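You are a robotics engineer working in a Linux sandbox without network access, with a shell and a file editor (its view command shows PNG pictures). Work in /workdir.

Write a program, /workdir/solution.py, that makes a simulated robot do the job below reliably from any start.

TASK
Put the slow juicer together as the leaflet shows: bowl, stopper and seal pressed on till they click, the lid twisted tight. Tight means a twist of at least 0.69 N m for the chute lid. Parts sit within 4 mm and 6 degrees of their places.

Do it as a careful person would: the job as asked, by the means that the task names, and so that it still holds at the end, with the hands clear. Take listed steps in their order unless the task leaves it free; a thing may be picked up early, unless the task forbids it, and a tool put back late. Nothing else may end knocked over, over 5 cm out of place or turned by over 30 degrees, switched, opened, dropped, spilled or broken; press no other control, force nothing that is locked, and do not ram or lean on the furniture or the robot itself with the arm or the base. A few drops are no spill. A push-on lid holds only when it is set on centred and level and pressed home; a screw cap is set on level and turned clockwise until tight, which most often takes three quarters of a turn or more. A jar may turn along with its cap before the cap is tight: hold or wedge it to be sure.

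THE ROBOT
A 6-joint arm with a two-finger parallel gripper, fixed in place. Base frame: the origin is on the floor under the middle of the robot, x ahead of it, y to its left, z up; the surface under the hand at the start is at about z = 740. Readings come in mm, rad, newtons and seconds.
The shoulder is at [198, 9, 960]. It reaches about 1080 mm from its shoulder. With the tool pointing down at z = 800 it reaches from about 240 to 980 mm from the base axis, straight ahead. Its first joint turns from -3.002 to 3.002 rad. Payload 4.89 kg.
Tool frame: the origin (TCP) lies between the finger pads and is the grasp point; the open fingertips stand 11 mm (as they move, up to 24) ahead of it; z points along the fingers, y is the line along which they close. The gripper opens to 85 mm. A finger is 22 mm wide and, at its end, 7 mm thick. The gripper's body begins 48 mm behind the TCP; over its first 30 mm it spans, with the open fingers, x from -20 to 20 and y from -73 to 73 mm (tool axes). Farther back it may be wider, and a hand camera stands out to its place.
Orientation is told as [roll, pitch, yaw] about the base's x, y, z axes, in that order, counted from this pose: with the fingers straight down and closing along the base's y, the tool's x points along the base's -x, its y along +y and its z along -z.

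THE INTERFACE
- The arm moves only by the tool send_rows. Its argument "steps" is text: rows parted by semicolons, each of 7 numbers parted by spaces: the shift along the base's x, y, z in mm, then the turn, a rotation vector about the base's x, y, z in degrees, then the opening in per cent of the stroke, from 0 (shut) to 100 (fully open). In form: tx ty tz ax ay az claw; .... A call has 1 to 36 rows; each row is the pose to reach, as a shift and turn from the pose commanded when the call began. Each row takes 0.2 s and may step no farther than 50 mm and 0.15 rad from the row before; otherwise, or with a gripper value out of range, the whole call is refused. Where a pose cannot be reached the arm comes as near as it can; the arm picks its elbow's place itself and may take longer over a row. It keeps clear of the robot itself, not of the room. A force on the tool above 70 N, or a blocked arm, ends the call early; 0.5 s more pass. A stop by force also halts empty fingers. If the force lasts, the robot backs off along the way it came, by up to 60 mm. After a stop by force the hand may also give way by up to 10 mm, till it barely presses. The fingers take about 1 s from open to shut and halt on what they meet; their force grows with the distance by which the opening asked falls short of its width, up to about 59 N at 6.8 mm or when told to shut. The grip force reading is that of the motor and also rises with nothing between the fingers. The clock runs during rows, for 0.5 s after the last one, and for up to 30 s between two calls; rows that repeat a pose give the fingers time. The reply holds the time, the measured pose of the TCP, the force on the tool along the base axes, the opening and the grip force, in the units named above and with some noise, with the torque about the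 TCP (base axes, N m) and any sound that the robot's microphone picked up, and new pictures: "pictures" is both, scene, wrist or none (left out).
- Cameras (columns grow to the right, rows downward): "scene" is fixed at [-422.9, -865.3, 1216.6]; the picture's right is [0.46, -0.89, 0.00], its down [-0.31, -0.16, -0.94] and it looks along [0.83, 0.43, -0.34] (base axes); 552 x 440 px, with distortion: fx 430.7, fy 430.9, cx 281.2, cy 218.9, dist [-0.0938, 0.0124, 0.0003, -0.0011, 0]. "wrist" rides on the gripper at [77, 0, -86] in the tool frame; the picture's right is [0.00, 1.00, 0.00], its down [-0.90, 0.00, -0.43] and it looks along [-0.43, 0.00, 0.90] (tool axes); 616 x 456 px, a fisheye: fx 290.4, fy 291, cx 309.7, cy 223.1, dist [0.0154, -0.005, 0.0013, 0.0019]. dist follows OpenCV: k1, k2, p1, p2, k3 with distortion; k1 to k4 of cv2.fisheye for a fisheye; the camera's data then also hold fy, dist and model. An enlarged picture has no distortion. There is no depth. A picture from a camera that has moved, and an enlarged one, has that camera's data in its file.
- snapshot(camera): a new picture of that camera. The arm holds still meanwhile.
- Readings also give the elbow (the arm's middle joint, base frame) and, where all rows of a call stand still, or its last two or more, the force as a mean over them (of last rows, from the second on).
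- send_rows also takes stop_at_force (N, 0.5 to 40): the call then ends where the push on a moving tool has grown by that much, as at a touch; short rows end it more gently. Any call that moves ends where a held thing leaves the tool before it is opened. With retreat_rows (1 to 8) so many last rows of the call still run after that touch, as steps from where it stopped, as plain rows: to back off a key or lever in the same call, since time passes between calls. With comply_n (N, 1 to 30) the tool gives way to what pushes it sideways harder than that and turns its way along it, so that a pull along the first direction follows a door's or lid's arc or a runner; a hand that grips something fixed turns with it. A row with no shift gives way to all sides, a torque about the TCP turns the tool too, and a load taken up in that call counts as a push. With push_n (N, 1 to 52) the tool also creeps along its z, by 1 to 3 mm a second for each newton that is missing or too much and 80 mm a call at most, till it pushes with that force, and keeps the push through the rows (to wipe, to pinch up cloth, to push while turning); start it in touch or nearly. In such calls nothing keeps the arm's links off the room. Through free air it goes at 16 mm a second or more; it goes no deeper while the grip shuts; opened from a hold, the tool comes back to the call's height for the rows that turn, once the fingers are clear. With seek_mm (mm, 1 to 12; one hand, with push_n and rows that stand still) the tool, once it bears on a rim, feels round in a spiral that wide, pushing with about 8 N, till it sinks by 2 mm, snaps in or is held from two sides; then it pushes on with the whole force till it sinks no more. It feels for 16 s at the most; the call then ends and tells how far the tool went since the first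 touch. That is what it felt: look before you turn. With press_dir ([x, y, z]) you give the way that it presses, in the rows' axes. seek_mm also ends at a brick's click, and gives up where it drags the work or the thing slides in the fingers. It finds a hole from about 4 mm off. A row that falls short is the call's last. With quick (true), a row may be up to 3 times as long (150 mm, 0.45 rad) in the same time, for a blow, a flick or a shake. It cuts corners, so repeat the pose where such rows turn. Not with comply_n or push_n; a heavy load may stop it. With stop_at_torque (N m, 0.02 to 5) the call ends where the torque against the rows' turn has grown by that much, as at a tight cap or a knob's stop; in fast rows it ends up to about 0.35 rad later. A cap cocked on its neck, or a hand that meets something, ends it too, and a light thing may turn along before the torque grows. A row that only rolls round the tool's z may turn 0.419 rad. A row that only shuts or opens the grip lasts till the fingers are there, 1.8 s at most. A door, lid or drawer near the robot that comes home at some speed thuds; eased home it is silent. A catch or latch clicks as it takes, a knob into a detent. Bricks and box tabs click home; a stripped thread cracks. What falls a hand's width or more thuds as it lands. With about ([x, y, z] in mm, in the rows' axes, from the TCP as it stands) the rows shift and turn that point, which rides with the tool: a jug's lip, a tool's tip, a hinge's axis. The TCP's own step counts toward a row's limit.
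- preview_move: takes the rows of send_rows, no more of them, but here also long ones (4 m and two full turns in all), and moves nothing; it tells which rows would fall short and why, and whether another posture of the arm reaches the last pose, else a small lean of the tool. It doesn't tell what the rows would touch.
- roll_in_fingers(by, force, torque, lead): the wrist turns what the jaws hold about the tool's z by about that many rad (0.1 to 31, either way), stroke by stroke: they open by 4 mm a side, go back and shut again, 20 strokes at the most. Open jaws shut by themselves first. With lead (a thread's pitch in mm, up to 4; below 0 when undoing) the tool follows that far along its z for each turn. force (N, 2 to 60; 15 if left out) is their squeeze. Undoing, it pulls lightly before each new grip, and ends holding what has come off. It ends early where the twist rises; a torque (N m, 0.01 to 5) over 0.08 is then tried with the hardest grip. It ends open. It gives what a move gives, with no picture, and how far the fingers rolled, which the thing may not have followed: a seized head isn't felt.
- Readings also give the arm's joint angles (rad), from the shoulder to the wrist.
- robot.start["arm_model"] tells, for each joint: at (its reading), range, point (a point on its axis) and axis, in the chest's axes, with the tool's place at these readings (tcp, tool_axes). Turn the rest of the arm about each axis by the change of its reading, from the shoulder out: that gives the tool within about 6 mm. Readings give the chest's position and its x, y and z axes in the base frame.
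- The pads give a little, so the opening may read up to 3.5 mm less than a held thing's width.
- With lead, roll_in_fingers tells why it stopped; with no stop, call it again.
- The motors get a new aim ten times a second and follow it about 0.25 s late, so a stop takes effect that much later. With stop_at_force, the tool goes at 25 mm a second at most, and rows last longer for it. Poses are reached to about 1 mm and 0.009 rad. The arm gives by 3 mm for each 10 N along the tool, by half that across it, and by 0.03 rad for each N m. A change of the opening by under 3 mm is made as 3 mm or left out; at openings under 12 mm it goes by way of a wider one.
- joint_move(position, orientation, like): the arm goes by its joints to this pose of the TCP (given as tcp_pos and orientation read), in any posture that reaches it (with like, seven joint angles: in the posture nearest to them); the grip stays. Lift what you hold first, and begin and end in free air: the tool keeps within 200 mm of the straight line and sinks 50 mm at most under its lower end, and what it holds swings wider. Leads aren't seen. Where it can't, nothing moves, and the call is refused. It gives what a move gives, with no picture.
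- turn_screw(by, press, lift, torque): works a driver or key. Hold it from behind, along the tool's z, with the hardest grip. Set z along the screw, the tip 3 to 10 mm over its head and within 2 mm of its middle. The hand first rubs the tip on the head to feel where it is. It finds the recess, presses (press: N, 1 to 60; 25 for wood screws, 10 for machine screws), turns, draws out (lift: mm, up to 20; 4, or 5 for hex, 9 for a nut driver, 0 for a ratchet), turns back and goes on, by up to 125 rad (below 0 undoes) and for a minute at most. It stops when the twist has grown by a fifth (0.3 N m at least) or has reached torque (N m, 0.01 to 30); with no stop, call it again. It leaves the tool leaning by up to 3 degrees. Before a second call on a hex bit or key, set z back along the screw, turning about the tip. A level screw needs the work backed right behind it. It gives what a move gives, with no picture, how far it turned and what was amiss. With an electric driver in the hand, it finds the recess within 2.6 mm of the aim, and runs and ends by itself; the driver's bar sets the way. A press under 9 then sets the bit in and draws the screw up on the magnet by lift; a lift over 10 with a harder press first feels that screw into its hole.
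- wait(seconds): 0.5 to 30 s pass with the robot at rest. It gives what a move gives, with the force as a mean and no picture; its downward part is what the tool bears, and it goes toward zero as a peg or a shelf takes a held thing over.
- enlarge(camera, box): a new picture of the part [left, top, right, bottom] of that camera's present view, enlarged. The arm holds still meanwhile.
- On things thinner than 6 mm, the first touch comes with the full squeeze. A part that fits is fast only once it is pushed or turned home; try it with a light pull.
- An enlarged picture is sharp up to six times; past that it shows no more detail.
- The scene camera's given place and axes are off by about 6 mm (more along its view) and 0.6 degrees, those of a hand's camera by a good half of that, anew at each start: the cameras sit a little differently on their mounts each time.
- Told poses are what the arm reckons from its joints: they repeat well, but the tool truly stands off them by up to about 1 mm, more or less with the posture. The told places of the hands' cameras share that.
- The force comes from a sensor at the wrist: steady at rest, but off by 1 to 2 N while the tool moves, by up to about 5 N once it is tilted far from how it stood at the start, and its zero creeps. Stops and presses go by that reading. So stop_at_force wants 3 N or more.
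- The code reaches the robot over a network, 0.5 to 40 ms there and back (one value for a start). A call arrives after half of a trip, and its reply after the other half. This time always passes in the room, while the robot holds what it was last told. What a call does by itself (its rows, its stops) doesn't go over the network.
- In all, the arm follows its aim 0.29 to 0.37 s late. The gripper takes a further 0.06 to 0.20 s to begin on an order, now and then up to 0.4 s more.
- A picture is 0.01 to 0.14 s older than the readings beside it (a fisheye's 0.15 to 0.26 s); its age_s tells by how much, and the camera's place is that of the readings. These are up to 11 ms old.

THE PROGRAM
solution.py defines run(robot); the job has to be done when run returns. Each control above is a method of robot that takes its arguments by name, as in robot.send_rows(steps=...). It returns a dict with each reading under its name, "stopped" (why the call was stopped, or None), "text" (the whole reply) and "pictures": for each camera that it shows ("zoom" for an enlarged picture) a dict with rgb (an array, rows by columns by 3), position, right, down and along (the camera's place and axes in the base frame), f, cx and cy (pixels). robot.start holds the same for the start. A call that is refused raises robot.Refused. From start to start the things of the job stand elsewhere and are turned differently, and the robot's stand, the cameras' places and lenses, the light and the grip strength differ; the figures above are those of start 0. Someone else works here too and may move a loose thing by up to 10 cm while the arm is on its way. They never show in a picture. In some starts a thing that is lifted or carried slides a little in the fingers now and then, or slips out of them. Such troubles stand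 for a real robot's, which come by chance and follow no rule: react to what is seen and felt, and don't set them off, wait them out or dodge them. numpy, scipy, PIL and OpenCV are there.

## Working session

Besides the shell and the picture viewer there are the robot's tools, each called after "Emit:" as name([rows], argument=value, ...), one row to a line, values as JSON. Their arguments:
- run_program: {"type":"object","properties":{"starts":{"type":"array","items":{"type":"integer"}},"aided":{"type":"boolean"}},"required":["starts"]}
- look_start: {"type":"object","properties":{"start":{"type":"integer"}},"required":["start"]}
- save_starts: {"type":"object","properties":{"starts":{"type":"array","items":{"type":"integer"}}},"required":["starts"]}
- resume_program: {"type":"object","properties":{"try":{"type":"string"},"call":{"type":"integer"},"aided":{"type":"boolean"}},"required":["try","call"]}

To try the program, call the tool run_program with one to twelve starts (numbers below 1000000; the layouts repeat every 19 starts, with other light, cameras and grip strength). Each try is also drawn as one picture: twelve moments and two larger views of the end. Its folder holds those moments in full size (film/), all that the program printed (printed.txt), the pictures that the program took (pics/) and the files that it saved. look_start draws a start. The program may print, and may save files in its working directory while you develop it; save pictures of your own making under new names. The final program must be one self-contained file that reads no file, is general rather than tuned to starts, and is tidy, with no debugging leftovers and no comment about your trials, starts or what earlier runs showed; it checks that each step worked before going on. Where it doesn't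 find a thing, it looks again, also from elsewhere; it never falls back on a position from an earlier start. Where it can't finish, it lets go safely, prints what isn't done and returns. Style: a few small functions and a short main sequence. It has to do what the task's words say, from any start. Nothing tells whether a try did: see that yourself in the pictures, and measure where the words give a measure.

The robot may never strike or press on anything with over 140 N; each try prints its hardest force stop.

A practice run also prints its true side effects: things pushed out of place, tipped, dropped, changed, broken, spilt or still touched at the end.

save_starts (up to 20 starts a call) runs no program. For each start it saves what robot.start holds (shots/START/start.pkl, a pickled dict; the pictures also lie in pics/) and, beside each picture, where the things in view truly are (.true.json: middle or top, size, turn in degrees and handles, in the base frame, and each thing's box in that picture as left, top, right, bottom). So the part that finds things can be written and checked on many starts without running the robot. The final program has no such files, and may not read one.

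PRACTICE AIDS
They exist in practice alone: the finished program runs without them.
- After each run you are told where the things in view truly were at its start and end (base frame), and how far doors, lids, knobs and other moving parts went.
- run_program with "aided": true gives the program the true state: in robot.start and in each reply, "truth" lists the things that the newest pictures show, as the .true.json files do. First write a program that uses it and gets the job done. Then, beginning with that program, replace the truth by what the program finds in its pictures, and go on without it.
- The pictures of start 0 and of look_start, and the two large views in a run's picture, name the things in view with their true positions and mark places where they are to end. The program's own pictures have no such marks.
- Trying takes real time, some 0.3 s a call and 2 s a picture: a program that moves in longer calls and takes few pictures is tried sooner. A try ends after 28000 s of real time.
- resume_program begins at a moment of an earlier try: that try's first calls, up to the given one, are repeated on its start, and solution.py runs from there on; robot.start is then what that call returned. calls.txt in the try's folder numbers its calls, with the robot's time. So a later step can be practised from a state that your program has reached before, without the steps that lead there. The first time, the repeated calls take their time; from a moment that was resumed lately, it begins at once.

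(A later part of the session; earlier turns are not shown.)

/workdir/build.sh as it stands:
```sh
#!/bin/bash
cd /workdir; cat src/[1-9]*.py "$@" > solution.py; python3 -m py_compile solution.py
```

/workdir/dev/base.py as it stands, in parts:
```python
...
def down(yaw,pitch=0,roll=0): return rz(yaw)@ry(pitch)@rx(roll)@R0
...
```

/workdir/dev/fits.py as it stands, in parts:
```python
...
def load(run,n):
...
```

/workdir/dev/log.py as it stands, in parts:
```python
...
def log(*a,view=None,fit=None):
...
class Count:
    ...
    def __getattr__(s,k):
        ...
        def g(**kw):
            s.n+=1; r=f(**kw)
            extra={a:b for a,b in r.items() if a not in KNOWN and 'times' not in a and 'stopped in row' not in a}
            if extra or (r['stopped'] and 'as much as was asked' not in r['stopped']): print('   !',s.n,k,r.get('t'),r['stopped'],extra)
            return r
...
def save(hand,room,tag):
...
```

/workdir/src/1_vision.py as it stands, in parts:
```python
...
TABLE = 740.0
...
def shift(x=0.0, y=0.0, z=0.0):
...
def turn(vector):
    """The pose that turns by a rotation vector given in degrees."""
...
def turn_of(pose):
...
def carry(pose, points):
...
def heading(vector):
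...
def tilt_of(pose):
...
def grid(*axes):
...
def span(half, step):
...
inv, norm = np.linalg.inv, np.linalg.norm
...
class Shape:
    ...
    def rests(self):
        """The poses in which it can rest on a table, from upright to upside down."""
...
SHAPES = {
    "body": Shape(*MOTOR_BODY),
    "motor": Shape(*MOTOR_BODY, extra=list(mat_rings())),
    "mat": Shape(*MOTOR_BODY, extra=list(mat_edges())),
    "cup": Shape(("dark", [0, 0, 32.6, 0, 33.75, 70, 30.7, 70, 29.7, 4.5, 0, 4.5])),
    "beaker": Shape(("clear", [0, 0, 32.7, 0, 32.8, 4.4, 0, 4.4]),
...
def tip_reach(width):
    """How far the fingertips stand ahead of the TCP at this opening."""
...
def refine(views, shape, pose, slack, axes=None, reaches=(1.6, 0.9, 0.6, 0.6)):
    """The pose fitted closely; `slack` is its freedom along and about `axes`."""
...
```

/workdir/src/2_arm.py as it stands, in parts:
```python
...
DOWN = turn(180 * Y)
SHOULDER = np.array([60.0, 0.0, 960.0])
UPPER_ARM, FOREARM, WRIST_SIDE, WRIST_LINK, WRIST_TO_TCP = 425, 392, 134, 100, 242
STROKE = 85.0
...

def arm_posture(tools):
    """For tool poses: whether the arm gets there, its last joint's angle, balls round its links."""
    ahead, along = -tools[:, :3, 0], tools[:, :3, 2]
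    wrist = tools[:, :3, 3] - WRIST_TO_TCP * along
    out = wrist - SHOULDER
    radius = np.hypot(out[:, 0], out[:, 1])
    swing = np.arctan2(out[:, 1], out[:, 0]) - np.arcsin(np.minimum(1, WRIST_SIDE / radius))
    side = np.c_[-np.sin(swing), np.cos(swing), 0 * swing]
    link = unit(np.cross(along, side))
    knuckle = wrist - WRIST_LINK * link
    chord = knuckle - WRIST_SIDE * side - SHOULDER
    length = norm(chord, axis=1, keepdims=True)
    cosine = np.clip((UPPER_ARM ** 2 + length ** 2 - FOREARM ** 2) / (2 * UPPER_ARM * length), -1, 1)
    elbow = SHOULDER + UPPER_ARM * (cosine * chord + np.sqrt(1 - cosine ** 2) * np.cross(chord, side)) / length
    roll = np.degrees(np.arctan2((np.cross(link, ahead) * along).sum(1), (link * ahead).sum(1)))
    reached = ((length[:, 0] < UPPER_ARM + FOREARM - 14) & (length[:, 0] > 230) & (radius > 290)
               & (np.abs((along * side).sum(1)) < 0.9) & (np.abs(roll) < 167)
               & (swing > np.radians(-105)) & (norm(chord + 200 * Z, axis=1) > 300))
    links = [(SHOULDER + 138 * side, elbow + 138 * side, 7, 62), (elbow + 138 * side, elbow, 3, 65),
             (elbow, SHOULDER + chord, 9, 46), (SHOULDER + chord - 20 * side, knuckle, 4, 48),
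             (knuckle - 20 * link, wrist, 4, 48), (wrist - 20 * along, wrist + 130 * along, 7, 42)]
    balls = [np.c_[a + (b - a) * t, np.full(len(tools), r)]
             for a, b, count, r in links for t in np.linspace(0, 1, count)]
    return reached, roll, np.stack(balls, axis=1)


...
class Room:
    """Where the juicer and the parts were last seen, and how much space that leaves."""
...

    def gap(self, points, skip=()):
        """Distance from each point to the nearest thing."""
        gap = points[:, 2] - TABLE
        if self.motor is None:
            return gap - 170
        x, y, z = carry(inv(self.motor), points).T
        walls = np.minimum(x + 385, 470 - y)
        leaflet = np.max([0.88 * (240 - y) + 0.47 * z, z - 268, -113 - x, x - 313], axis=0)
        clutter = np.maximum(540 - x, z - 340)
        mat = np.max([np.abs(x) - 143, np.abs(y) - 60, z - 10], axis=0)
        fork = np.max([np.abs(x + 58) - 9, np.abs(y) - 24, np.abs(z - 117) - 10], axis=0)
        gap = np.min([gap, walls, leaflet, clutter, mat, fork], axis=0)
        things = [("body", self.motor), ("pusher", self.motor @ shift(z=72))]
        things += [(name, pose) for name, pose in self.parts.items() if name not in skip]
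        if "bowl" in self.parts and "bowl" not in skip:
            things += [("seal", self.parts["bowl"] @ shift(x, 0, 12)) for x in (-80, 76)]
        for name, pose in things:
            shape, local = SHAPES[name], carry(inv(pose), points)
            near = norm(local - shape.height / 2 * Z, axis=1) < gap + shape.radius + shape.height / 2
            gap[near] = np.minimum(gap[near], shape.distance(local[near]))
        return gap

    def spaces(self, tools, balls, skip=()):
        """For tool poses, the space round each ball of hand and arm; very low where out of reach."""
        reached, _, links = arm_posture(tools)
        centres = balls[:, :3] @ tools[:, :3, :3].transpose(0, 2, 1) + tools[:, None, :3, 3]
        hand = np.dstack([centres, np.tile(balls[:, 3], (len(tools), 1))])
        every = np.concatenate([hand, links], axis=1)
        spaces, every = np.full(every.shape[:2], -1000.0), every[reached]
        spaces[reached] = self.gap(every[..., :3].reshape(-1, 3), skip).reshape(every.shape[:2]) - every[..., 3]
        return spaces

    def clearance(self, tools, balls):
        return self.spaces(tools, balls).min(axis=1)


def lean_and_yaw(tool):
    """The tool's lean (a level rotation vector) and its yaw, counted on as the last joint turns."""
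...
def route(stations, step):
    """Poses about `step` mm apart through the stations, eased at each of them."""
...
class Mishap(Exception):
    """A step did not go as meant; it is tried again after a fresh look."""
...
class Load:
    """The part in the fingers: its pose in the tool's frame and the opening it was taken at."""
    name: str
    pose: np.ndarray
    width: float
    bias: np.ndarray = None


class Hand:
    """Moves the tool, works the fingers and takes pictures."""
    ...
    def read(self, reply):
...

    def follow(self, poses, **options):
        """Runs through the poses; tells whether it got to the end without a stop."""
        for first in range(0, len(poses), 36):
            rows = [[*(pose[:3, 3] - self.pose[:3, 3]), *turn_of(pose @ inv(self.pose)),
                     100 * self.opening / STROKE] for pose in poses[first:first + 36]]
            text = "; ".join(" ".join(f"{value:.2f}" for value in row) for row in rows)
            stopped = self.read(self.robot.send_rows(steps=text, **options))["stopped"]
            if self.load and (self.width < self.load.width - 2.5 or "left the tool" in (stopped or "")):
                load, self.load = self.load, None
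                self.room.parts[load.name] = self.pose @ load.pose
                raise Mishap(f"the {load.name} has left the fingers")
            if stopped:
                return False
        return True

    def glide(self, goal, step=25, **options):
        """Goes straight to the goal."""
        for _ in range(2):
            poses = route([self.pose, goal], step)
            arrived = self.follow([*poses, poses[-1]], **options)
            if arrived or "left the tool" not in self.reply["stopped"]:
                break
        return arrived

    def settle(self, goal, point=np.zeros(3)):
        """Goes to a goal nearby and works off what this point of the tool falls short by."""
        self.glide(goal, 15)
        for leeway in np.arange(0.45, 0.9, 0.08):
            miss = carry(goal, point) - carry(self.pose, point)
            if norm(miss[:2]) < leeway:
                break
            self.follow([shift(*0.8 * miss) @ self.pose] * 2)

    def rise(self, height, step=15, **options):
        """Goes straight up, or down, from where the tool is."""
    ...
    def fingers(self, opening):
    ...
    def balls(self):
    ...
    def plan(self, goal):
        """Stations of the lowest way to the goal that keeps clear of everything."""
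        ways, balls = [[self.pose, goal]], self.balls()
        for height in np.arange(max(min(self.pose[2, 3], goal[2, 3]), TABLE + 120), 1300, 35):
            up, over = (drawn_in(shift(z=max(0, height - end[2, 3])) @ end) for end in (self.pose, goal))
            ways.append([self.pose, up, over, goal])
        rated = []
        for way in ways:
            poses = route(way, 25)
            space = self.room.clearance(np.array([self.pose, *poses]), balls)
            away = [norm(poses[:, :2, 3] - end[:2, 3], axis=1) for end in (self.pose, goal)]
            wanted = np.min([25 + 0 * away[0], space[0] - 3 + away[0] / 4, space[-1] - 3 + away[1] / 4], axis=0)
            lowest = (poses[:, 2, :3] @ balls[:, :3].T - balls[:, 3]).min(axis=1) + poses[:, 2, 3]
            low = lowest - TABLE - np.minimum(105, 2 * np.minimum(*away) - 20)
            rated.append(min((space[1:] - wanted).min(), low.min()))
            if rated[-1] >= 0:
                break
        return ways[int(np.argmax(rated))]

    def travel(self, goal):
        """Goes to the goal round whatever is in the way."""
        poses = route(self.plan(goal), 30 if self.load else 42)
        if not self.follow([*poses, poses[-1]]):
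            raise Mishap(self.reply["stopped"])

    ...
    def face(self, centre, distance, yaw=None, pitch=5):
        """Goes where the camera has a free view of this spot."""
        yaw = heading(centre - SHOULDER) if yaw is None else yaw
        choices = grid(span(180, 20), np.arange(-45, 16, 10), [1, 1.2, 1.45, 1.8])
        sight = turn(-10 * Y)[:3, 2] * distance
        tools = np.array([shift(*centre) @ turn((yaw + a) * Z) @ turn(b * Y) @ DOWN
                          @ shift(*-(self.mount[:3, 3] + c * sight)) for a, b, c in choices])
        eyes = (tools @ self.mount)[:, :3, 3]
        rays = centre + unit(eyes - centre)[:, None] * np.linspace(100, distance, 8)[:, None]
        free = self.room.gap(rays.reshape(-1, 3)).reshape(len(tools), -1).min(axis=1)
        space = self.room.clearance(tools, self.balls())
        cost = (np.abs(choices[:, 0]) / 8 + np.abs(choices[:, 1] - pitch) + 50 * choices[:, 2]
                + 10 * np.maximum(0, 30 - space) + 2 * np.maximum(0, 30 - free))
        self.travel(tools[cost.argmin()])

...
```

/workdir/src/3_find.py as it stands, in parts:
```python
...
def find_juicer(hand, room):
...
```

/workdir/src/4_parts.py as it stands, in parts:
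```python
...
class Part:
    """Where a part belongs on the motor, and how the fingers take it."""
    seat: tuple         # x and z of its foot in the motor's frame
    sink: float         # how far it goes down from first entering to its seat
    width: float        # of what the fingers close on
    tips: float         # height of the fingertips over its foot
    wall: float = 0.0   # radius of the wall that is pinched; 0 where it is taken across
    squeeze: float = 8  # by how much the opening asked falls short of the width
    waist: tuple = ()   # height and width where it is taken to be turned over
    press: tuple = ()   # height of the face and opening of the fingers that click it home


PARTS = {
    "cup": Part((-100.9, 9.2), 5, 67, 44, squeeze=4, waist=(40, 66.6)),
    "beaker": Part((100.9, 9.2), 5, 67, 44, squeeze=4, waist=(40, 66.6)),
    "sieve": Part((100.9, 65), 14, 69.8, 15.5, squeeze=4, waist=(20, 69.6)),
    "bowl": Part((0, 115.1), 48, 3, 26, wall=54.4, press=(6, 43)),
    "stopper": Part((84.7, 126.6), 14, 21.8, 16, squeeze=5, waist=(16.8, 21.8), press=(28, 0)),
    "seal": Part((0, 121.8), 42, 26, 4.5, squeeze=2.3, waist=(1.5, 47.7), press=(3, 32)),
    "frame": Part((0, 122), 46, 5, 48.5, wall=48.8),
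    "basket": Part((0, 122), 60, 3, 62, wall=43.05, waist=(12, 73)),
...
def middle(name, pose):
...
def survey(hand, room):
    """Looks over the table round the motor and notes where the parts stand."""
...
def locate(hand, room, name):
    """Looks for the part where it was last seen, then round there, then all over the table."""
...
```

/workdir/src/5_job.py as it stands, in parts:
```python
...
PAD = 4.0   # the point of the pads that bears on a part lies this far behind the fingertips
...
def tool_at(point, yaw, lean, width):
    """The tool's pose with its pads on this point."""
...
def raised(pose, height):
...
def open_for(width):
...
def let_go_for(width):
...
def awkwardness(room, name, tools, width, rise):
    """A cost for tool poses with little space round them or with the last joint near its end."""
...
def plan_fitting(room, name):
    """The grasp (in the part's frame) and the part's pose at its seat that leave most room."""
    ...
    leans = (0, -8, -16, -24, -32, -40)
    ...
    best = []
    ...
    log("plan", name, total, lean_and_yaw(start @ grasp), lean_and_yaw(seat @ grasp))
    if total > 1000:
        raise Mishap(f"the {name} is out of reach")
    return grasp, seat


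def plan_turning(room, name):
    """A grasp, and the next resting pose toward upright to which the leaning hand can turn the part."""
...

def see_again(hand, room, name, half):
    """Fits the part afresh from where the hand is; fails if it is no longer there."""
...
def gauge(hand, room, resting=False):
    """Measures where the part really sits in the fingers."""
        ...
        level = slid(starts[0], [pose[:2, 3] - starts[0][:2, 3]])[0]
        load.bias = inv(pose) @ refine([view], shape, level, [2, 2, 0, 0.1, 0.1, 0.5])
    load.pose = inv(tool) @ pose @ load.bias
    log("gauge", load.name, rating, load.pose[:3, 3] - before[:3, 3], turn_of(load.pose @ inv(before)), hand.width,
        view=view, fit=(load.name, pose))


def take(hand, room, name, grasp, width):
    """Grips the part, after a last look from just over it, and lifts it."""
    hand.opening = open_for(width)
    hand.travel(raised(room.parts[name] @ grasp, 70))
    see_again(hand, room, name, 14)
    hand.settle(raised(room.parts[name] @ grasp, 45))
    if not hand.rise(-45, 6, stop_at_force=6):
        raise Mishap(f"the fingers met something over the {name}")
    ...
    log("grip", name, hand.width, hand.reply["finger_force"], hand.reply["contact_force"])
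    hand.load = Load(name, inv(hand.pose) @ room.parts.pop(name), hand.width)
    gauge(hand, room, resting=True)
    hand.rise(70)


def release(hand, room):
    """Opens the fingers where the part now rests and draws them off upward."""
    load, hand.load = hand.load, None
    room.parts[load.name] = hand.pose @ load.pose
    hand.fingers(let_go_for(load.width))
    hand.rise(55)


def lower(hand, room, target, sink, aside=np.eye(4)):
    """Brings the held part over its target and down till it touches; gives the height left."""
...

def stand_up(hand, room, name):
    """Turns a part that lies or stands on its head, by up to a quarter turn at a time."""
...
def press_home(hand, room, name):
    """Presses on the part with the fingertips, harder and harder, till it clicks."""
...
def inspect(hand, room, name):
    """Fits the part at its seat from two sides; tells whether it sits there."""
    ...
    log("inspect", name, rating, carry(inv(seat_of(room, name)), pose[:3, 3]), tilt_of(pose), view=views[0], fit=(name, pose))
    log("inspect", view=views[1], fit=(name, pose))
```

```bash
cd /workdir; python3 - <<'E'
p='src/2_arm.py'; s=open(p).read()
s=s.replace('''def arm_posture(tools):
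    """For tool poses: whether the arm gets there, its last joint's angle, balls round its links."""''','''def arm_posture(tools, leeway=0):
    """For tool poses: whether the arm gets there, its last joint's angle, balls round its links."""''')
a=s.index('    reached = (('); b=s.index('    links = [')
s=s[:a]+'''    reached = np.min([UPPER_ARM + FOREARM - 14 - length[:, 0], length[:, 0] - 230, radius - 290,
                      90 - 100 * np.abs((along * side).sum(1)), 167 - np.abs(roll),
                      3 * (np.degrees(swing) + 105), norm(chord + 200 * Z, axis=1) - 300], axis=0) > -leeway
'''+s[b:]
s=s.replace("def spaces(self, tools, balls, skip=()):","def spaces(self, tools, balls, skip=(), leeway=0):").replace("reached, _, links = arm_posture(tools)","reached, _, links = arm_posture(tools, leeway)")
s=s.replace('''
    def clearance(self, tools, balls):
        return self.spaces(tools, balls).min(axis=1)
''','')
s=s.replace("space = self.room.clearance(np.array([self.pose, *poses]), balls)","space = self.room.spaces(np.array([self.pose, *poses]), balls, leeway=7).min(axis=1)")
s=s.replace("space = self.room.clearance(tools, self.balls())","space = self.room.spaces(tools, self.balls()).min(axis=1)")
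s=s.replace('''            away = [norm(poses[:, :2, 3] - end[:2, 3], axis=1) for end in (self.pose, goal)]
            wanted = np.min([25 + 0 * away[0], space[0] - 3 + away[0] / 4, space[-1] - 3 + away[1] / 4], axis=0)
''','''            away = np.array([norm(poses[:, :2, 3] - end[:2, 3], axis=1) for end in (self.pose, goal)])
            wanted = np.minimum(25, (np.maximum(space[[0, -1], None], -5) - 3 + away / 4).min(axis=0))
''')
s=s.replace("np.minimum(105, 2 * np.minimum(*away) - 20)","np.minimum(105, 2 * away.min(axis=0) - 20)")
s=s.replace('''        return ways[int(np.argmax(rated))]''','''        if max(rated) < 0: log("tight", max(rated), self.pose[:3, 3], goal[:3, 3])
        return ways[int(np.argmax(rated))]''')
s=s.replace('''    """The part in the fingers: its pose in the tool's frame and the opening it was taken at."""
    name: str
    pose: np.ndarray
    width: float
    bias: np.ndarray = None
''','''    """The part in the fingers."""
    name: str
    pose: np.ndarray            # in the tool's frame
    width: float                # of the fingers when it was taken
    source: np.ndarray          # where it was taken from
    bias: np.ndarray = None     # from its fit in the fingers to its true pose
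    rating: float = 0.0         # of that fit when it was taken
''')
open(p,'w').write(s)

p='src/5_job.py'; s=open(p).read()
s=s.replace('''        load.bias = inv(pose) @ refine([view], shape, level, [2, 2, 0, 0.1, 0.1, 0.5])
    load.pose = inv(tool) @ pose @ load.bias
    log("gauge", load.name, rating, load.pose[:3, 3] - before[:3, 3], turn_of(load.pose @ inv(before)), hand.width,
        view=view, fit=(load.name, pose))
''','''        load.bias = inv(pose) @ refine([view], shape, level, [2, 2, 0, 0.1, 0.1, 0.5])
        load.rating = rating
    seen = inv(tool) @ pose @ load.bias
    log("gauge", load.name, rating, seen[:3, 3] - before[:3, 3], turn_of(seen @ inv(before)), hand.width,
        view=view, fit=(load.name, pose))
    if rating < 0.4 * load.rating:
        raise Mishap(f"the {load.name} has shifted in the fingers")
    load.pose = seen
''')
s=s.replace('''    hand.load = Load(name, inv(hand.pose) @ room.parts.pop(name), hand.width)
''','''    source = room.parts.pop(name)
    hand.load = Load(name, inv(hand.pose) @ source, hand.width, source)
''')
a=s.index('def lower('); b=s.index('def stand_up(')
s=s[:a]+'''def height_over(hand, target):
    return (hand.pose @ hand.load.pose)[2, 3] - target[2, 3]


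def touch_down(hand, target, start):
    """From this height over its target, lowers the held part till it touches."""
    hand.settle(raised(target @ inv(hand.load.pose), start), hand.load.pose[:3, 3])
    hand.rise(-start - 6, 4, stop_at_force=5)
    log("lowered", carry(inv(target), (hand.pose @ hand.load.pose)[:3, 3]), hand.reply["contact_force"], bool(hand.reply["stopped"]))


def lower(hand, room, target, sink, aside=np.eye(4)):
    """Carries the held part over its target, measures it in the fingers and lowers it."""
    hand.travel(aside @ raised(target @ inv(hand.load.pose), sink + 15))
    gauge(hand, room)
    touch_down(hand, target, sink + 6)


def work_in(hand, room, target):
    """Gets a part that has come to rest above its seat all the way down."""
    for tries in range(5):
        if height_over(hand, target) > 3:
            gauge(hand, room)
        left = height_over(hand, target)
        if left < 3:
            return
        if hand.load.name == "auger" and left > 12:
            hand.rise(4)
            target = target @ turn(-np.sign(arm_posture(hand.pose[None])[1][0] - 20) * -17 * Z)
            touch_down(hand, target, left + 4)
        else:
            hand.follow([hand.pose] * 3, push_n=9, seek_mm=4, press_dir=[0, 0, -1])
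            log("felt", carry(inv(target), (hand.pose @ hand.load.pose)[:3, 3]), hand.reply["contact_force"], hand.reply["ft_torque"])
            return


'''+s[b:]
open(p,'w').write(s)
E
cat > dev/e3.py <<'E'
def twist(hand,room):
    part=PARTS['lid']; pads=carry(room.parts['lid'],(part.tips+PAD)*Z)
    tools=np.array([tool_at(pads,a,0,part.width) for a in span(180,15)])
    tool=tools[awkwardness(room,'lid',tools,open_for(part.width),60).argmin()]
    hand.opening=open_for(part.width); hand.travel(raised(tool,60)); hand.settle(raised(tool,40)); hand.rise(-40,6,stop_at_force=6)
    save(hand,room,'lid_over')
    for k in range(3):
        r=hand.read(hand.robot.roll_in_fingers(by=9,force=30,torque=0.95,lead=3)); print(r['text'][:600])
        if r['stopped']: break
    hand.opening=open_for(part.width); hand.fingers(hand.opening); hand.rise(55)
def attempt(hand,room,name):
    stand_up(hand,room,name)
    grasp,seat=plan_fitting(room,name)
    take(hand,room,name,grasp,PARTS[name].width)
    lower(hand,room,seat,PARTS[name].sink,shift(*-14*room.motor[:3,0]) if name=='cup' else np.eye(4))
    work_in(hand,room,seat)
    release(hand,room)
    if PARTS[name].press: press_home(hand,room,name)
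    inspect(hand,room,name)
    if name=='lid': save(hand,room,'lid_on'); twist(hand,room); inspect(hand,room,name)
    save(hand,room,name)
def persist(hand,room,name):
    for k in range(5):
        try:
            if k or name not in room.parts: locate(hand,room,name)
            return attempt(hand,room,name)
        except Mishap as e:
            print('MISHAP',e)
            if hand.load or name not in room.parts: raise
            hand.rise(40)
    raise Mishap('gave up')
def run(robot):
    robot=Count(robot); room=Room(); hand=Hand(robot,room)
    find_juicer(hand,room); survey(hand,room); print(room.motor[:3,3],heading(room.motor[:3,0]),sorted(set(PARTS)-set(room.parts))); save(hand,room,'survey')
    for name in PARTS: persist(hand,room,name)
QUIET={'see','plan','turning','survey','push','resting#','inspect#','grip'}
E
sed -i 's/log("inspect", view=views\[1\]/log("inspect#", view=views[1]/' src/5_job.py
./build.sh dev/log.py dev/e3.py
```

```text
(no output)
```

Emit:
run_program(starts=[5,9])

```text
start 5: the program crashed; ended at 426 s after 229 calls; force stops 5, the hardest at 78 N; side effects: none; picture: runs/035_start5/film.png
truly, at the start (base frame, mm): juice beaker middle [276.0, -543.0, 775.0], turned 11.0 degrees; pulp cup middle [630.0, -194.0, 775.0], turned 101.0 degrees; froth sieve middle [322.0, -407.0, 754.0], turned 113.0 degrees; wiper frame middle [346.0, -697.0, 770.0], turned -63.0 degrees; strainer basket middle [503.0, -737.0, 776.0], turned 161.0 degrees; auger middle [553.0, -267.0, 770.0], turned -20.0 degrees; hopper middle [727.0, -509.0, 762.0], turned -111.0 degrees; pusher middle [656.0, -606.0, 785.0], turned -39.0 degrees; juicer bowl middle [775.0, -292.0, 766.0], turned -57.0 degrees; spout stopper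 middle [415.0, -575.0, 754.0], turned 15.0 degrees; shaft seal middle [480.0, -423.0, 747.0], turned 146.0 degrees; chute lid middle [940.0, -544.0, 789.0], turned 156.0 degrees; juicer motor middle [573.0, -474.0, 821.0], turned -135.0 degrees
truly, at the end (base frame, mm): juice beaker middle [501.0, -543.0, 784.0], turned 111.0 degrees; pulp cup middle [643.0, -403.0, 784.0], turned -4.0 degrees; froth sieve middle [502.0, -542.0, 819.0], turned 34.0 degrees; wiper frame middle [346.0, -697.0, 770.0], turned -63.0 degrees; strainer basket middle [503.0, -737.0, 776.0], turned 161.0 degrees; auger middle [553.0, -267.0, 770.0], turned -20.0 degrees; hopper middle [727.0, -509.0, 762.0], turned -111.0 degrees; pusher middle [656.0, -606.0, 785.0], turned -39.0 degrees; juicer bowl middle [572.0, -475.0, 881.0], turned -135.0 degrees; spout stopper middle [416.0, -576.0, 751.0], turned -138.0 degrees; shaft seal middle [480.0, -423.0, 747.0], turned 146.0 degrees; chute lid middle [940.0, -544.0, 789.0], turned 156.0 degrees; juicer motor middle [573.0, -474.0, 821.0], turned -135.0 degrees; scrap tray middle [254.0, -827.0, 752.0], turned -135.0 degrees; leaflet middle [729.0, -792.0, 873.0], turned -135.0 degrees
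   ! 210 send_rows 394.8 stopped in row 2: the force on the tool passed its limit at 78 N (the readings are from after the stop); the commanded pose is now the measured one {'stops so far': '4, the hardest at 78 N'}
   ! 211 send_rows 395.8 None {'stops so far': '4, the hardest at 78 N'}
   ! 212 send_rows 396.8 None {'stops so far': '4, the hardest at 78 N'}
   ! 213 send_rows 398.7 stopped in row 6: the force on the tool changed by as much as was asked; the commanded pose now lies on the row's line, as far along as the tool got {'stops so far': '4, the hardest at 78 N'}
MISHAP the fingers met something over the stopper
   ! 214 send_rows 400.3 None {'stops so far': '4, the hardest at 78 N'}
   ! 215 send_rows 404.1 None {'stops so far': '4, the hardest at 78 N'}
   ! 217 send_rows 408.9 None {'stops so far': '4, the hardest at 78 N'}
resting stopper [0.71, 0.71, 0.71, 0.29, 0.18, 0.13, 0.12, 0.06] [415.96, -575.89, 750.93] 90.0 #40
   ! 219 send_rows 415.3 None {'stops so far': '4, the hardest at 78 N'}
   ! 221 send_rows 416.8 None {'stops so far': '4, the hardest at 78 N'}
   ! 222 send_rows 417.9 None {'stops so far': '4, the hardest at 78 N'}
   ! 223 send_rows 418.9 None {'stops so far': '4, the hardest at 78 N'}
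   ! 224 send_rows 419.9 None {'stops so far': '4, the hardest at 78 N'}
   ! 225 send_rows 420.7 stopped in row 2: the force on the tool passed its limit at 76 N (the readings are from after the stop); the commanded pose is now the measured one {'stops so far': '5, the hardest at 78 N'}
   ! 226 send_rows 421.7 None {'stops so far': '5, the hardest at 78 N'}
   ! 227 send_rows 422.7 None {'stops so far': '5, the hardest at 78 N'}
   ! 228 send_rows 424.2 stopped in row 5: the force on the tool changed by as much as was asked; the commanded pose now lies on the row's line, as far along as the tool got {'stops so far': '5, the hardest at 78 N'}
MISHAP the fingers met something over the stopper
   ! 229 send_rows 425.8 None {'stops so far': '5, the hardest at 78 N'}
Traceback (most recent call last):
  File "solution.py", line 1165, in run
    for name in PARTS: persist(hand,room,name)
                       ~~~~~~~^^^^^^^^^^^^^^^^
  File "solution.py", line 1161, in persist
    raise Mishap('gave up')
<run_path>.Mishap: gave up

start 9: the program crashed; ended at 549 s after 274 calls; force stops 0; side effects: none; picture: runs/035_start9/film.png
truly, at the start (base frame, mm): juice beaker middle [19.0, -614.0, 775.0], turned 82.0 degrees; pulp cup middle [419.0, -179.0, 775.0], turned 123.0 degrees; froth sieve middle [93.0, -512.0, 754.0], turned -150.0 degrees; wiper frame middle [192.0, -651.0, 770.0], turned -60.0 degrees; strainer basket middle [268.0, -786.0, 776.0], turned -142.0 degrees; auger middle [311.0, -368.0, 770.0], turned 75.0 degrees; hopper middle [452.0, -580.0, 762.0], turned -94.0 degrees; pusher middle [316.0, -689.0, 785.0], turned 28.0 degrees; juicer bowl middle [573.0, -295.0, 766.0], turned -37.0 degrees; spout stopper middle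 [172.0, -487.0, 754.0], turned 40.0 degrees; shaft seal middle [324.0, -262.0, 747.0], turned 24.0 degrees; chute lid middle [733.0, -565.0, 789.0], turned 40.0 degrees; filter lid middle [-74.0, -944.0, 929.0], turned -135.0 degrees; scrap tray middle [42.0, -827.0, 752.0], turned -135.0 degrees; juicer motor middle [361.0, -474.0, 821.0], turned -135.0 degrees; grit sieve middle [-74.0, -944.0, 906.0], turned -135.0 degrees
truly, at the end (base frame, mm): juice beaker middle [290.0, -545.0, 784.0], turned -128.0 degrees; pulp cup middle [431.0, -404.0, 784.0], turned 37.0 degrees; froth sieve middle [289.0, -545.0, 819.0], turned -150.0 degrees; wiper frame middle [192.0, -651.0, 770.0], turned -60.0 degrees; strainer basket middle [268.0, -786.0, 776.0], turned -142.0 degrees; auger middle [311.0, -368.0, 770.0], turned 75.0 degrees; hopper middle [452.0, -580.0, 762.0], turned -94.0 degrees; pusher middle [316.0, -689.0, 785.0], turned 28.0 degrees; juicer bowl middle [360.0, -474.0, 881.0], turned -135.0 degrees; spout stopper middle [300.0, -534.0, 881.0], turned -178.0 degrees; shaft seal middle [323.0, -261.0, 747.0], turned 23.0 degrees; chute lid middle [733.0, -565.0, 789.0], turned 40.0 degrees; juicer motor middle [361.0, -474.0, 821.0], turned -135.0 degrees; leaflet middle [513.0, -787.0, 873.0], turned -137.0 degrees
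auge stopper 0.3 [0.5, -0.49, 0.0] [-0.01, 0.0, 0.0] 21.3 #38
   ! 178 send_rows 364.1 stopped in row 9: the held thing left the tool; the commanded pose is now the measured one {'heard': 'thud'}
MISHAP the stopper has left the fingers
resting stopper [0.08, 0.05, 0.04, 0.03, 0.03, 0.02, 0.02, 0.0] [171.77, -451.01, 750.93] 90.0 #39
wide stopper 0.78 [172.31, -438.25, 754.0] 180.0 #41
resting stopper [0.82, 0.82, 0.27, 0.27, 0.23, 0.22, 0.22, 0.17] [172.93, -438.58, 754.0] 180.0 #42
gauge stopper 0.82 [0.04, -0.06, 0.06] [-0.01, 0.01, -0.01] 21.3 #46
gauge stopper 0.54 [0.79, 0.08, -0.91] [0.15, -0.27, 0.11] 21.3 #47
lowered [-0.3, 0.25, 0.22] [-0.4, -1.0, 2.9] True
resting stopper [0.81, 0.81, 0.8, 0.43, 0.19, 0.16, 0.1, 0.04] [168.18, -435.92, 750.93] 90.0 #48
gauge stopper 0.37 [-0.11, -0.09, 0.08] [0.1, 0.0, 0.14] 20.6 #52
gauge stopper 0.69 [0.05, 0.08, -0.15] [0.07, 0.09, 0.12] 20.6 #53
lowered [-0.22, -0.31, 1.9] [-0.4, 0.0, 0.2] True
resting stopper [0.84, 0.83, 0.25, 0.23, 0.2, 0.13, 0.12, 0.09] [168.29, -436.45, 754.0] 0.0 #54
gauge stopper 0.38 [0.55, -0.33, 0.0] [-0.0, -0.0, -0.0] 20.6 #58
gauge stopper 0.47 [-0.22, 0.44, 1.33] [-0.09, 2.58, -0.0] 21.7 #59
lowered [0.23, -0.2, 0.79] [1.4, 0.1, 2.0] True
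   ! 256 send_rows 518.5 None {'heard': 'snap'}
inspect stopper 0.72 [0.31, -0.14, -0.28] 0.3 #60
== checkpoint stopper call 262 t 528.0
gauge seal 0.53 [0.02, 0.3, 0.0] [0.0, 0.01, 0.0] 24.8 #64
gauge seal 0.08 [8.71, 0.45, 13.35] [-0.37, -8.23, -0.01] 24.1 #65
MISHAP the seal has shifted in the fingers
Traceback (most recent call last):
  File "solution.py", line 1165, in run
    for name in PARTS: persist(hand,room,name)
                       ~~~~~~~^^^^^^^^^^^^^^^^
  File "solution.py", line 1156, in persist
    return attempt(hand,room,name)
  File "solution.py", line 1145, in attempt
    lower(hand,room,seat,PARTS[name].sink,shift(*-14*room.motor[:3,0]) if name=='cup' else np.eye(4))
    ~~~~~^^^^^^^^^^^^^^^^^^^^^^^^^^^^^^^^^^^^^^^^^^^^^^^^^^^^^^^^^^^^^^^^^^^^^^^^^^^^^^^^^^^^^^^^^^^^
  File "solution.py", line 1041, in lower
    gauge(hand, room)
    ~~~~~^^^^^^^^^^^^
  File "solution.py", line 997, in gauge
    raise Mishap(f"the {load.name} has shifted in the fingers")
<run_path>.Mishap: the seal has shifted in the fingers
```

```bash
cd /workdir; sed -i "s/if a not in KNOWN and 'times' not in a/if a not in KNOWN and 'times' not in a and 'so far' not in a/; s/r\['stopped'\],extra)/(r['stopped'] or '').split(';')[0][:70],extra or '')/" dev/log.py; grep -vE "so far': '., the hardest at 78 N'}$" runs/035_start5/printed.txt | cut -c1-150 | sed -n '17,40p'; grep -B3 -A3 -m1 "passed its limit" runs/035_start5/printed.txt | cut -c1-200; python dev/grid.py pics/g.png 3 600 0 runs/035_start5/film/0[6-9]*.png runs/035_start5/film/1*.png
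```

```text
inspect sieve 0.74 [0.39, 0.69, -0.42] 0.5 #16
== checkpoint sieve call 99 t 196.6
gauge bowl 0.67 [0.5, -0.5, 0.0] [-0.07, 0.17, -0.54] 4.0 #20
gauge bowl 0.5 [0.02, -0.03, 0.1] [0.33, -0.05, 0.05] 4.0 #21
lowered [0.18, -0.19, 1.47] [0.1, 0.0, -1.8] True
   ! 126 send_rows 251.0 None {'heard': 'snap'}
inspect bowl 0.7 [0.29, 0.26, 0.5] 0.14 #22
== checkpoint bowl call 132 t 260.3
gauge stopper 0.77 [-0.11, -0.17, -0.16] [-0.0, 0.01, -0.0] 20.8 #26
gauge stopper 0.48 [0.96, 0.06, -0.71] [-0.02, -1.2, -0.01] 20.8 #27
lowered [0.14, 0.53, 0.07] [-1.3, 0.2, 0.0] True
resting stopper [0.62, 0.62, 0.36, 0.25, 0.25, 0.24, 0.11, 0.11] [415.89, -576.11, 750.93] 90.0 #28
   ! 165 send_rows 319.3 stopped in row 2: the force on the tool passed its limit at 75 N (the readings are from after the stop); the commanded pose i
   ! 166 send_rows 320.3 None {'stops so far': '1, the hardest at 75 N'}
   ! 167 send_rows 321.3 None {'stops so far': '1, the hardest at 75 N'}
   ! 168 send_rows 323.2 stopped in row 7: the force on the tool changed by as much as was asked; the commanded pose now lies on the row's line, as fa
MISHAP the fingers met something over the stopper
   ! 169 send_rows 324.8 None {'stops so far': '1, the hardest at 75 N'}
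   ! 170 send_rows 328.6 None {'stops so far': '1, the hardest at 75 N'}
   ! 172 send_rows 333.0 None {'stops so far': '1, the hardest at 75 N'}
resting stopper [0.71, 0.7, 0.68, 0.36, 0.19, 0.12, 0.1, 0.09] [416.07, -576.07, 750.93] 90.0 #31
   ! 174 send_rows 339.3 None {'stops so far': '1, the hardest at 75 N'}
   ! 176 send_rows 340.9 None {'stops so far': '1, the hardest at 75 N'}
   ! 177 send_rows 341.9 None {'stops so far': '1, the hardest at 75 N'}
gauge stopper 0.48 [0.96, 0.06, -0.71] [-0.02, -1.2, -0.01] 20.8 #27
lowered [0.14, 0.53, 0.07] [-1.3, 0.2, 0.0] True
resting stopper [0.62, 0.62, 0.36, 0.25, 0.25, 0.24, 0.11, 0.11] [415.89, -576.11, 750.93] 90.0 #28
   ! 165 send_rows 319.3 stopped in row 2: the force on the tool passed its limit at 75 N (the readings are from after the stop); the commanded pose is now the measured one {'stops so far': '1, the ha
   ! 166 send_rows 320.3 None {'stops so far': '1, the hardest at 75 N'}
   ! 167 send_rows 321.3 None {'stops so far': '1, the hardest at 75 N'}
   ! 168 send_rows 323.2 stopped in row 7: the force on the tool changed by as much as was asked; the commanded pose now lies on the row's line, as far along as the tool got {'stops so far': '1, the h
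```

View /workdir/pics/g.png

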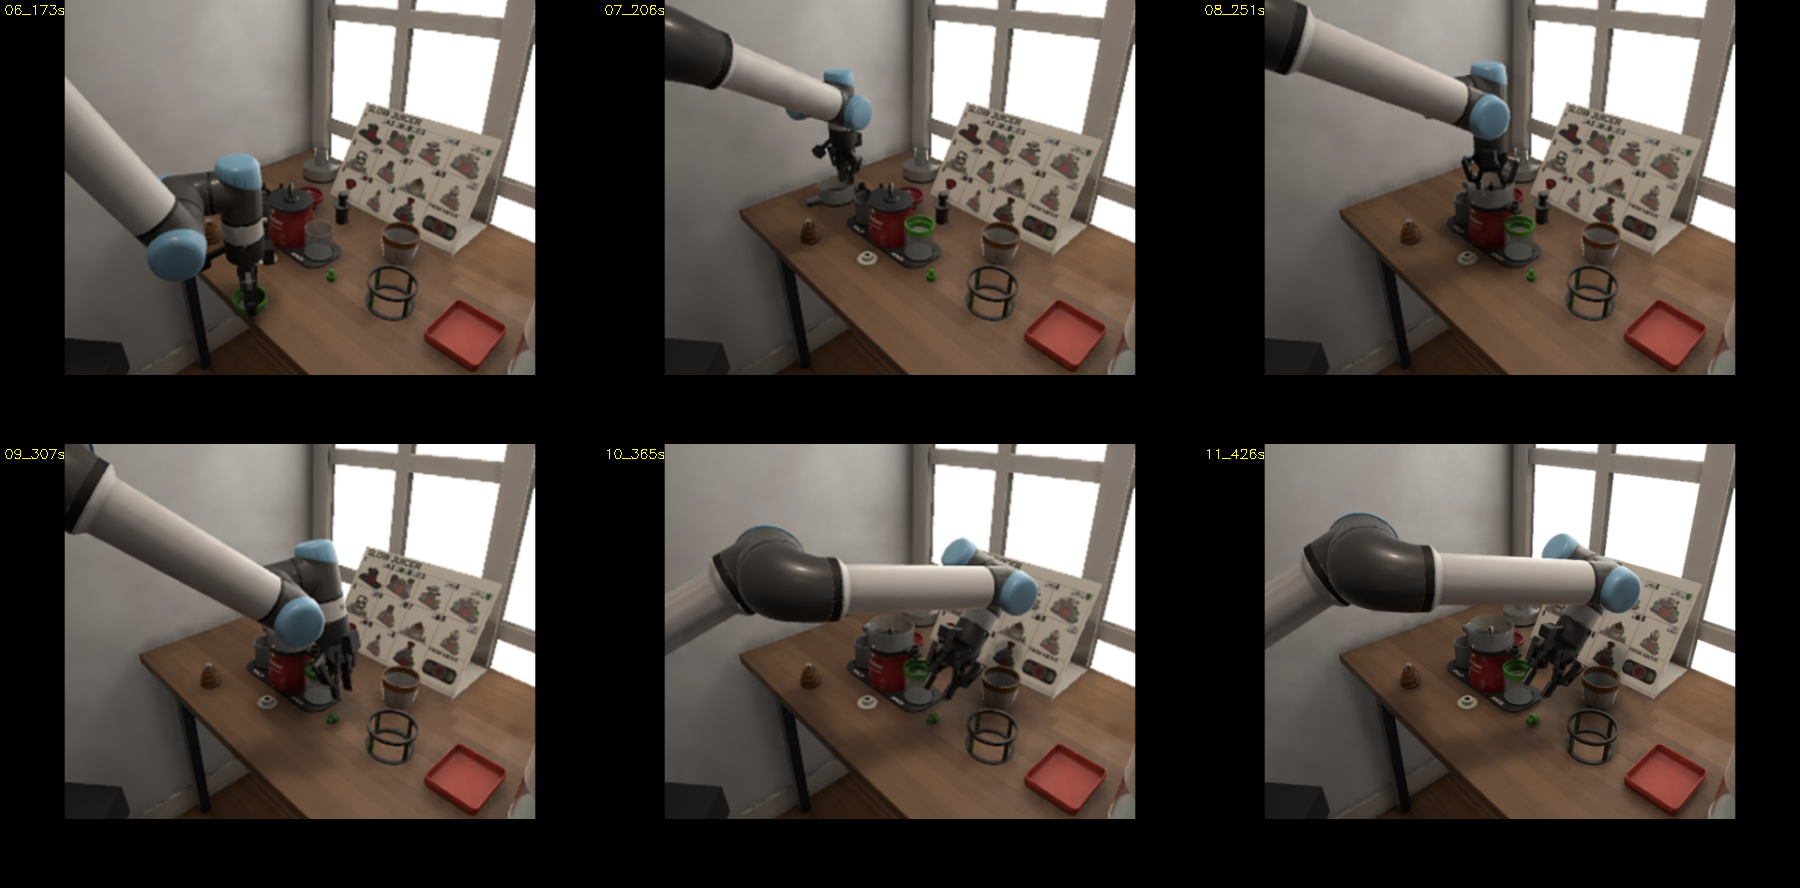

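```bash
cd /workdir; python3 - <<'E'
p='src/2_arm.py'; s=open(p).read()
a=s.index('    def follow('); b=s.index('    def settle(')
s=s[:a]+'''    def follow(self, poses, **options):
        """Runs through the poses; tells whether it got to the end without a stop that was asked for."""
        for first in range(0, len(poses), 36):
            rows = [[*(pose[:3, 3] - self.pose[:3, 3]), *turn_of(pose @ inv(self.pose)),
                     100 * self.opening / STROKE] for pose in poses[first:first + 36]]
            text = "; ".join(" ".join(f"{value:.2f}" for value in row) for row in rows)
            stopped = self.read(self.robot.send_rows(steps=text, **options))["stopped"] or ""
            if self.load and ("left the tool" in stopped or self.width < self.load.width - 2.5):
                raise Mishap(f"the {self.let_go()} has left the fingers")
            if any("out of reach" in key for key in self.reply):
                raise Mishap("a pose is out of reach")
            if stopped and not options and "left the tool" not in stopped:
                raise Mishap("the hand has met something")
            if stopped:
                return False
        return True

    def let_go(self):
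        """Notes that the held part is loose again, where the fingers last had it."""
        load, self.load = self.load, None
        self.room.parts[load.name] = self.pose @ load.pose
        return load.name

    def glide(self, goal, step=25, **options):
        """Goes straight to the goal."""
        for _ in range(2):
            poses = route([self.pose, goal], step)
            arrived = self.follow([*poses, poses[-1]], **options)
            if arrived or "left the tool" not in self.reply["stopped"]:
                break
        return arrived

'''+s[b:]
s=s.replace('''        if max(rated) < 0: log("tight", max(rated), self.pose[:3, 3], goal[:3, 3])
''','''        if max(rated) < 0: log("tight", max(rated), self.pose[:3, 3], goal[:3, 3])
        if max(rated) < -22:
            raise Mishap("there is no clear way")
''')
s=s.replace('''            raise Mishap(self.reply["stopped"])''','''            raise Mishap("a move was cut short")''')
open(p,'w').write(s)

p='src/4_parts.py'; s=open(p).read()
s=s.replace("waist: tuple = ()   # height and width where it is taken to be turned over","waist: tuple = ()   # height, width and wall radius where it is taken to be turned over")
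import re
s=re.sub(r'waist=\(([\d.]+), ([\d.]+)\)',r'waist=(\1, \2, 0)',s)
s=s.replace('wall=54.4, press','wall=54.4, waist=(42, 3, 54.4), press').replace('wall=48.8)','wall=48.8, waist=(56, 5, 48.8))').replace('squeeze=2.3','squeeze=4')
open(p,'w').write(s)

p='src/5_job.py'; s=open(p).read()
a=s.index('def plan_turning('); b=s.index('def see_again(')
s=s[:a]+'''def next_rest(name, pose):
    """The resting pose to which one regrasp can turn the part on its way to upright."""
    shape, tilt = SHAPES[name], tilt_of(pose)
    rest = [rest for rest in shape.rests() if tilt_of(rest) < max(1, tilt - 35)][-1]
    if tilt - tilt_of(rest) < 115:
        return rest
    toppling = turn((tilt - 112) * Y)
    return raised(toppling, -carry(toppling, shape.hull)[:, 2].min())


def turning_grasps(name, before, after):
    """Grasps, in the part's frame, with which it can be taken in one pose and set down in the other."""
    height, width, wall = PARTS[name].waist
    for side, flank, split in itertools.product((0, 180), {wall, -wall}, (-10, 0, 10)):
        slant = split - (tilt_of(before) + tilt_of(after)) / 2
        depth = min(12, *((carry(pose, height * Z)[2] - TABLE - 1 - 11 * abs(np.sin(lean))) / np.cos(lean)
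                          for pose in (before, after) for lean in [np.radians(tilt_of(pose) + slant)]))
        if depth > 2:
            yield shift(0, flank, height) @ turn(slant * Y) @ turn(side * Z) @ DOWN @ shift(z=depth - tip_reach(width))


def free_spots(room, name, near):
    """A few open spots of the table, as close as may be to this point, each with its cost."""
    spots = carry(room.motor, grid(span(300, 20), np.arange(-170, 171, 20), [0]))
    space = np.min([room.gap(spots + (z + 6) * Z, [name], floor=False) for z in (10, 45)], axis=0) - SHAPES[name].radius
    reach = np.abs(norm((spots - SHOULDER)[:, :2], axis=1) - 620)
    costs = (norm((spots - near)[:, :2], axis=1) / 15 + np.maximum(0, 70 - space) / 3
             + 5 * np.maximum(0, 15 - space) + np.maximum(0, reach - 110) / 5)
    for _ in range(4):
        best = costs.argmin()
        yield spots[best], costs[best]
        costs[norm(spots - spots[best], axis=1) < 70] = np.inf


def plan_turning(room, name):
    """A grasp, and where to set the part down with it so that it comes nearer to upright."""
    start, width, plans = room.parts[name], open_for(PARTS[name].waist[1]), []
    yaws = np.array([turn(a * Z) for a in np.arange(0, 360, 20)])
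    spins = yaws if start[2, 2] < -0.9 else turn(heading(-start[2, :2]) * Z)[None]
    spots, spot_costs = zip(*free_spots(room, name, middle(name, start)))
    same = min(SHAPES[name].rests(), key=lambda rest: abs(tilt_of(rest) - tilt_of(start)))
    for rest, detour in ((next_rest(name, start), 0), (same, 40)):
        ends = np.array([shift(*spot) @ yaw @ rest for spot in spots for yaw in yaws])
        onward = np.repeat(spot_costs, len(yaws)) + detour
        if 20 < tilt_of(rest) < 160:
            grasps = turning_grasps(name, ends[0], raised(next_rest(name, rest), TABLE))
            costs = [awkwardness(room, name, ends @ grasp, width, 70) for grasp in grasps]
            onward += np.min(costs, axis=0) / 2 if costs else 0
        for grasp in turning_grasps(name, start, ends[0]):
            picks = start @ spins @ grasp
            here = awkwardness(room, name, picks, width, 70) - 5 * picks[:, 2, 0]
            there = awkwardness(room, name, ends @ grasp, width, 70) + onward
            swing = 1.5 * norm(picks[:, None, :3, 1] - (ends @ grasp)[:, :3, 1], axis=2) ** 2
            i, j = np.unravel_index((here[:, None] + there + swing).argmin(), swing.shape)
            plans.append((here[i] + there[j] + swing[i, j], spins[i] @ grasp, ends[j] @ inv(spins[i])))
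    total, grasp, end = min(plans, key=lambda plan: plan[0], default=(np.inf, start, start))
    log("turning", name, total, lean_and_yaw(start @ grasp), lean_and_yaw(end @ grasp), tilt_of(start), tilt_of(end), middle(name, end) - middle(name, start))
    if total > 160:
        raise Mishap(f"there is no room to turn the {name} over")
    return grasp, end


'''+s[b:]
s=s.replace('''    if total > 1000:
        raise Mishap(f"the {name} is out of reach")''','''    if total > 160:
        raise Mishap(f"there is no room to take the {name}")''')
s=s.replace('''    hand.settle(raised(room.parts[name] @ grasp, 45))
    if not hand.rise(-45, 6, stop_at_force=6):''','''    hand.settle(raised(room.parts[name] @ grasp, 70))
    if not hand.rise(-70, 6, stop_at_force=6):''')
s=s.replace('''    hand.rise(70)

''','''    hand.rise(70)
    gauge(hand, room)

''')
s=s.replace('''    load, hand.load = hand.load, None
    room.parts[load.name] = hand.pose @ load.pose
    hand.fingers(let_go_for(load.width))
''','''    width = hand.load.width
    hand.let_go()
    hand.fingers(let_go_for(width))
''')
s+='''

def recover(hand, room):
    """After a mishap: puts back what is still held and lifts the open hand."""
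    if hand.load:
        try:
            hand.travel(raised(hand.load.source @ inv(hand.load.pose), 50))
            hand.rise(-52, 5, stop_at_force=5)
            return release(hand, room)
        except Mishap:
            return recover(hand, room) if not hand.load else None
    hand.rise(40, 6, stop_at_force=10)
'''
open(p,'w').write(s)
p='src/2_arm.py'; s=open(p).read()
s=s.replace('''    def gap(self, points, skip=()):
        """Distance from each point to the nearest thing."""
        gap = points[:, 2] - TABLE
''','''    def gap(self, points, skip=(), floor=True):
        """Distance from each point to the nearest thing, with or without the table top."""
        gap = points[:, 2] - TABLE * floor
''')
open(p,'w').write(s)
p='dev/e3.py'; s=open(p).read()
s=s.replace('''            if hand.load or name not in room.parts: raise
            hand.rise(40)
''','''            if 'not found' in str(e): raise
            recover(hand,room)
''').replace("'turning',","")
open(p,'w').write(s)
E
cat > dev/t2.py <<'E'
exec(open('/workdir/dev/viz.py').read())
def log(*a,**k): print(*[np.round(x).tolist() if isinstance(x,(np.ndarray,float)) else x for x in a])
n,r,h,l=pickle.load(open('/workdir/runs/035_start5/ck_bowl.pkl','rb')); room=Room(); room.__dict__.update(r)
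for name in ['stopper','seal','frame','basket','auger','lid','hopper','pusher']:
    keep=room.parts[name]
    for rest in SHAPES[name].rests()[1:] if name!='stopper' else SHAPES[name].rests()[-1:]:
        room.parts[name]=shift(*keep[:2,3],TABLE)@rest; t=time.time()
        try:
            for k in range(4):
                if tilt_of(room.parts[name])>20: room.parts[name]=plan_turning(room,name)[1]
        except Mishap as e: print(e)
    room.parts[name]=keep; print(round(time.time()-t))
E
python dev/t2.py
```

```text
turning stopper 25.0 [-19.0, -52.0, -200.0] [-22.0, 27.0, -140.0] 180.0 90.0 [-76.0, 81.0, -3.0]
turning stopper 5.0 [29.0, -34.0, -140.0] [-44.0, 8.0, -100.0] 90.0 0.0 [0.0, 0.0, 3.0]
1
turning seal 45.0 [-45.0, -8.0, -80.0] [57.0, -33.0, -120.0] 180.0 68.0 [-38.0, 33.0, 18.0]
turning seal inf [90.0, 134.0, -40.0] [90.0, 134.0, -40.0] 68.0 68.0 [0.0, 0.0, 0.0]
there is no room to turn the seal over
0
turning frame 6.0 [0.0, 45.0, -0.0] [-29.0, -34.0, -40.0] 90.0 0.0 [8.0, 18.0, -22.0]
turning frame 60.0 [0.0, 0.0, -80.0] [0.0, 0.0, -80.0] 180.0 180.0 [8.0, 18.0, 0.0]
turning frame 59.0 [0.0, 0.0, -80.0] [0.0, 0.0, -80.0] 180.0 180.0 [0.0, 0.0, 0.0]
turning frame 59.0 [0.0, 0.0, -80.0] [0.0, 0.0, -80.0] 180.0 180.0 [0.0, 0.0, 0.0]
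turning frame 59.0 [0.0, 0.0, -80.0] [0.0, 0.0, -80.0] 180.0 180.0 [0.0, 0.0, 0.0]
1
turning basket 63.0 [0.0, 10.0, 0.0] [6.0, 8.0, -40.0] 80.0 80.0 [-235.0, 201.0, 0.0]
turning basket -0.0 [32.0, 38.0, -40.0] [-30.0, -5.0, -80.0] 80.0 0.0 [-0.0, 0.0, -4.0]
turning basket 27.0 [-43.0, -25.0, -60.0] [43.0, 25.0, -60.0] 180.0 80.0 [-178.0, 257.0, 4.0]
turning basket 8.0 [-26.0, -15.0, -60.0] [49.0, 9.0, -80.0] 80.0 0.0 [0.0, -0.0, -4.0]
1
turning auger 16.0 [0.0, 63.0, -0.0] [-28.0, -33.0, -40.0] 106.0 0.0 [-0.0, 12.0, 12.0]
turning auger -2.0 [16.0, 44.0, -20.0] [-17.0, -21.0, -40.0] 180.0 106.0 [-0.0, 12.0, -12.0]
turning auger 39.0 [6.0, 8.0, -40.0] [6.0, 8.0, -40.0] 106.0 106.0 [0.0, 0.0, 0.0]
turning auger 39.0 [6.0, 8.0, -40.0] [6.0, 8.0, -40.0] 106.0 106.0 [0.0, 0.0, 0.0]
turning auger 39.0 [6.0, 8.0, -40.0] [6.0, 8.0, -40.0] 106.0 106.0 [0.0, 0.0, 0.0]
1
turning lid 32104.0 [0.0, 55.0, 0.0] [-12.0, -33.0, -20.0] 90.0 0.0 [-204.0, 276.0, -11.0]
there is no room to turn the lid over
turning lid 32104.0 [0.0, 66.0, 0.0] [-16.0, -43.0, -20.0] 125.0 13.0 [-194.0, 272.0, 15.0]
there is no room to turn the lid over
turning lid 379.0 [-13.0, -35.0, -20.0] [6.0, 17.0, -20.0] 180.0 125.0 [-204.0, 276.0, -3.0]
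there is no room to turn the lid over
0
turning hopper 65.0 [0.0, -0.0, -180.0] [0.0, 0.0, -60.0] 60.0 60.0 [9.0, 239.0, 0.0]
turning hopper 4.0 [-35.0, -20.0, -60.0] [13.0, 15.0, -40.0] 60.0 0.0 [0.0, -0.0, -12.0]
turning hopper 30.0 [-30.0, 35.0, -140.0] [57.0, 33.0, -60.0] 180.0 68.0 [-58.0, 314.0, 29.0]
turning hopper 43.0 [5.0, 3.0, -60.0] [9.0, 11.0, -40.0] 68.0 60.0 [10.0, -18.0, -17.0]
turning hopper 5.0 [-26.0, -31.0, -40.0] [13.0, 15.0, -40.0] 60.0 0.0 [0.0, -0.0, -12.0]
1
turning pusher 63.0 [0.0, 10.0, -0.0] [3.0, 9.0, -20.0] 84.0 84.0 [66.0, 323.0, 0.0]
turning pusher 4.0 [11.0, 30.0, -20.0] [-33.0, -40.0, -40.0] 84.0 0.0 [-0.0, 0.0, 21.0]
turning pusher 23.0 [20.0, -55.0, -160.0] [-33.0, 19.0, -120.0] 180.0 84.0 [-288.0, 140.0, -21.0]
turning pusher -1.0 [45.0, -26.0, -120.0] [-31.0, -6.0, -80.0] 84.0 0.0 [0.0, 0.0, 21.0]
1
```

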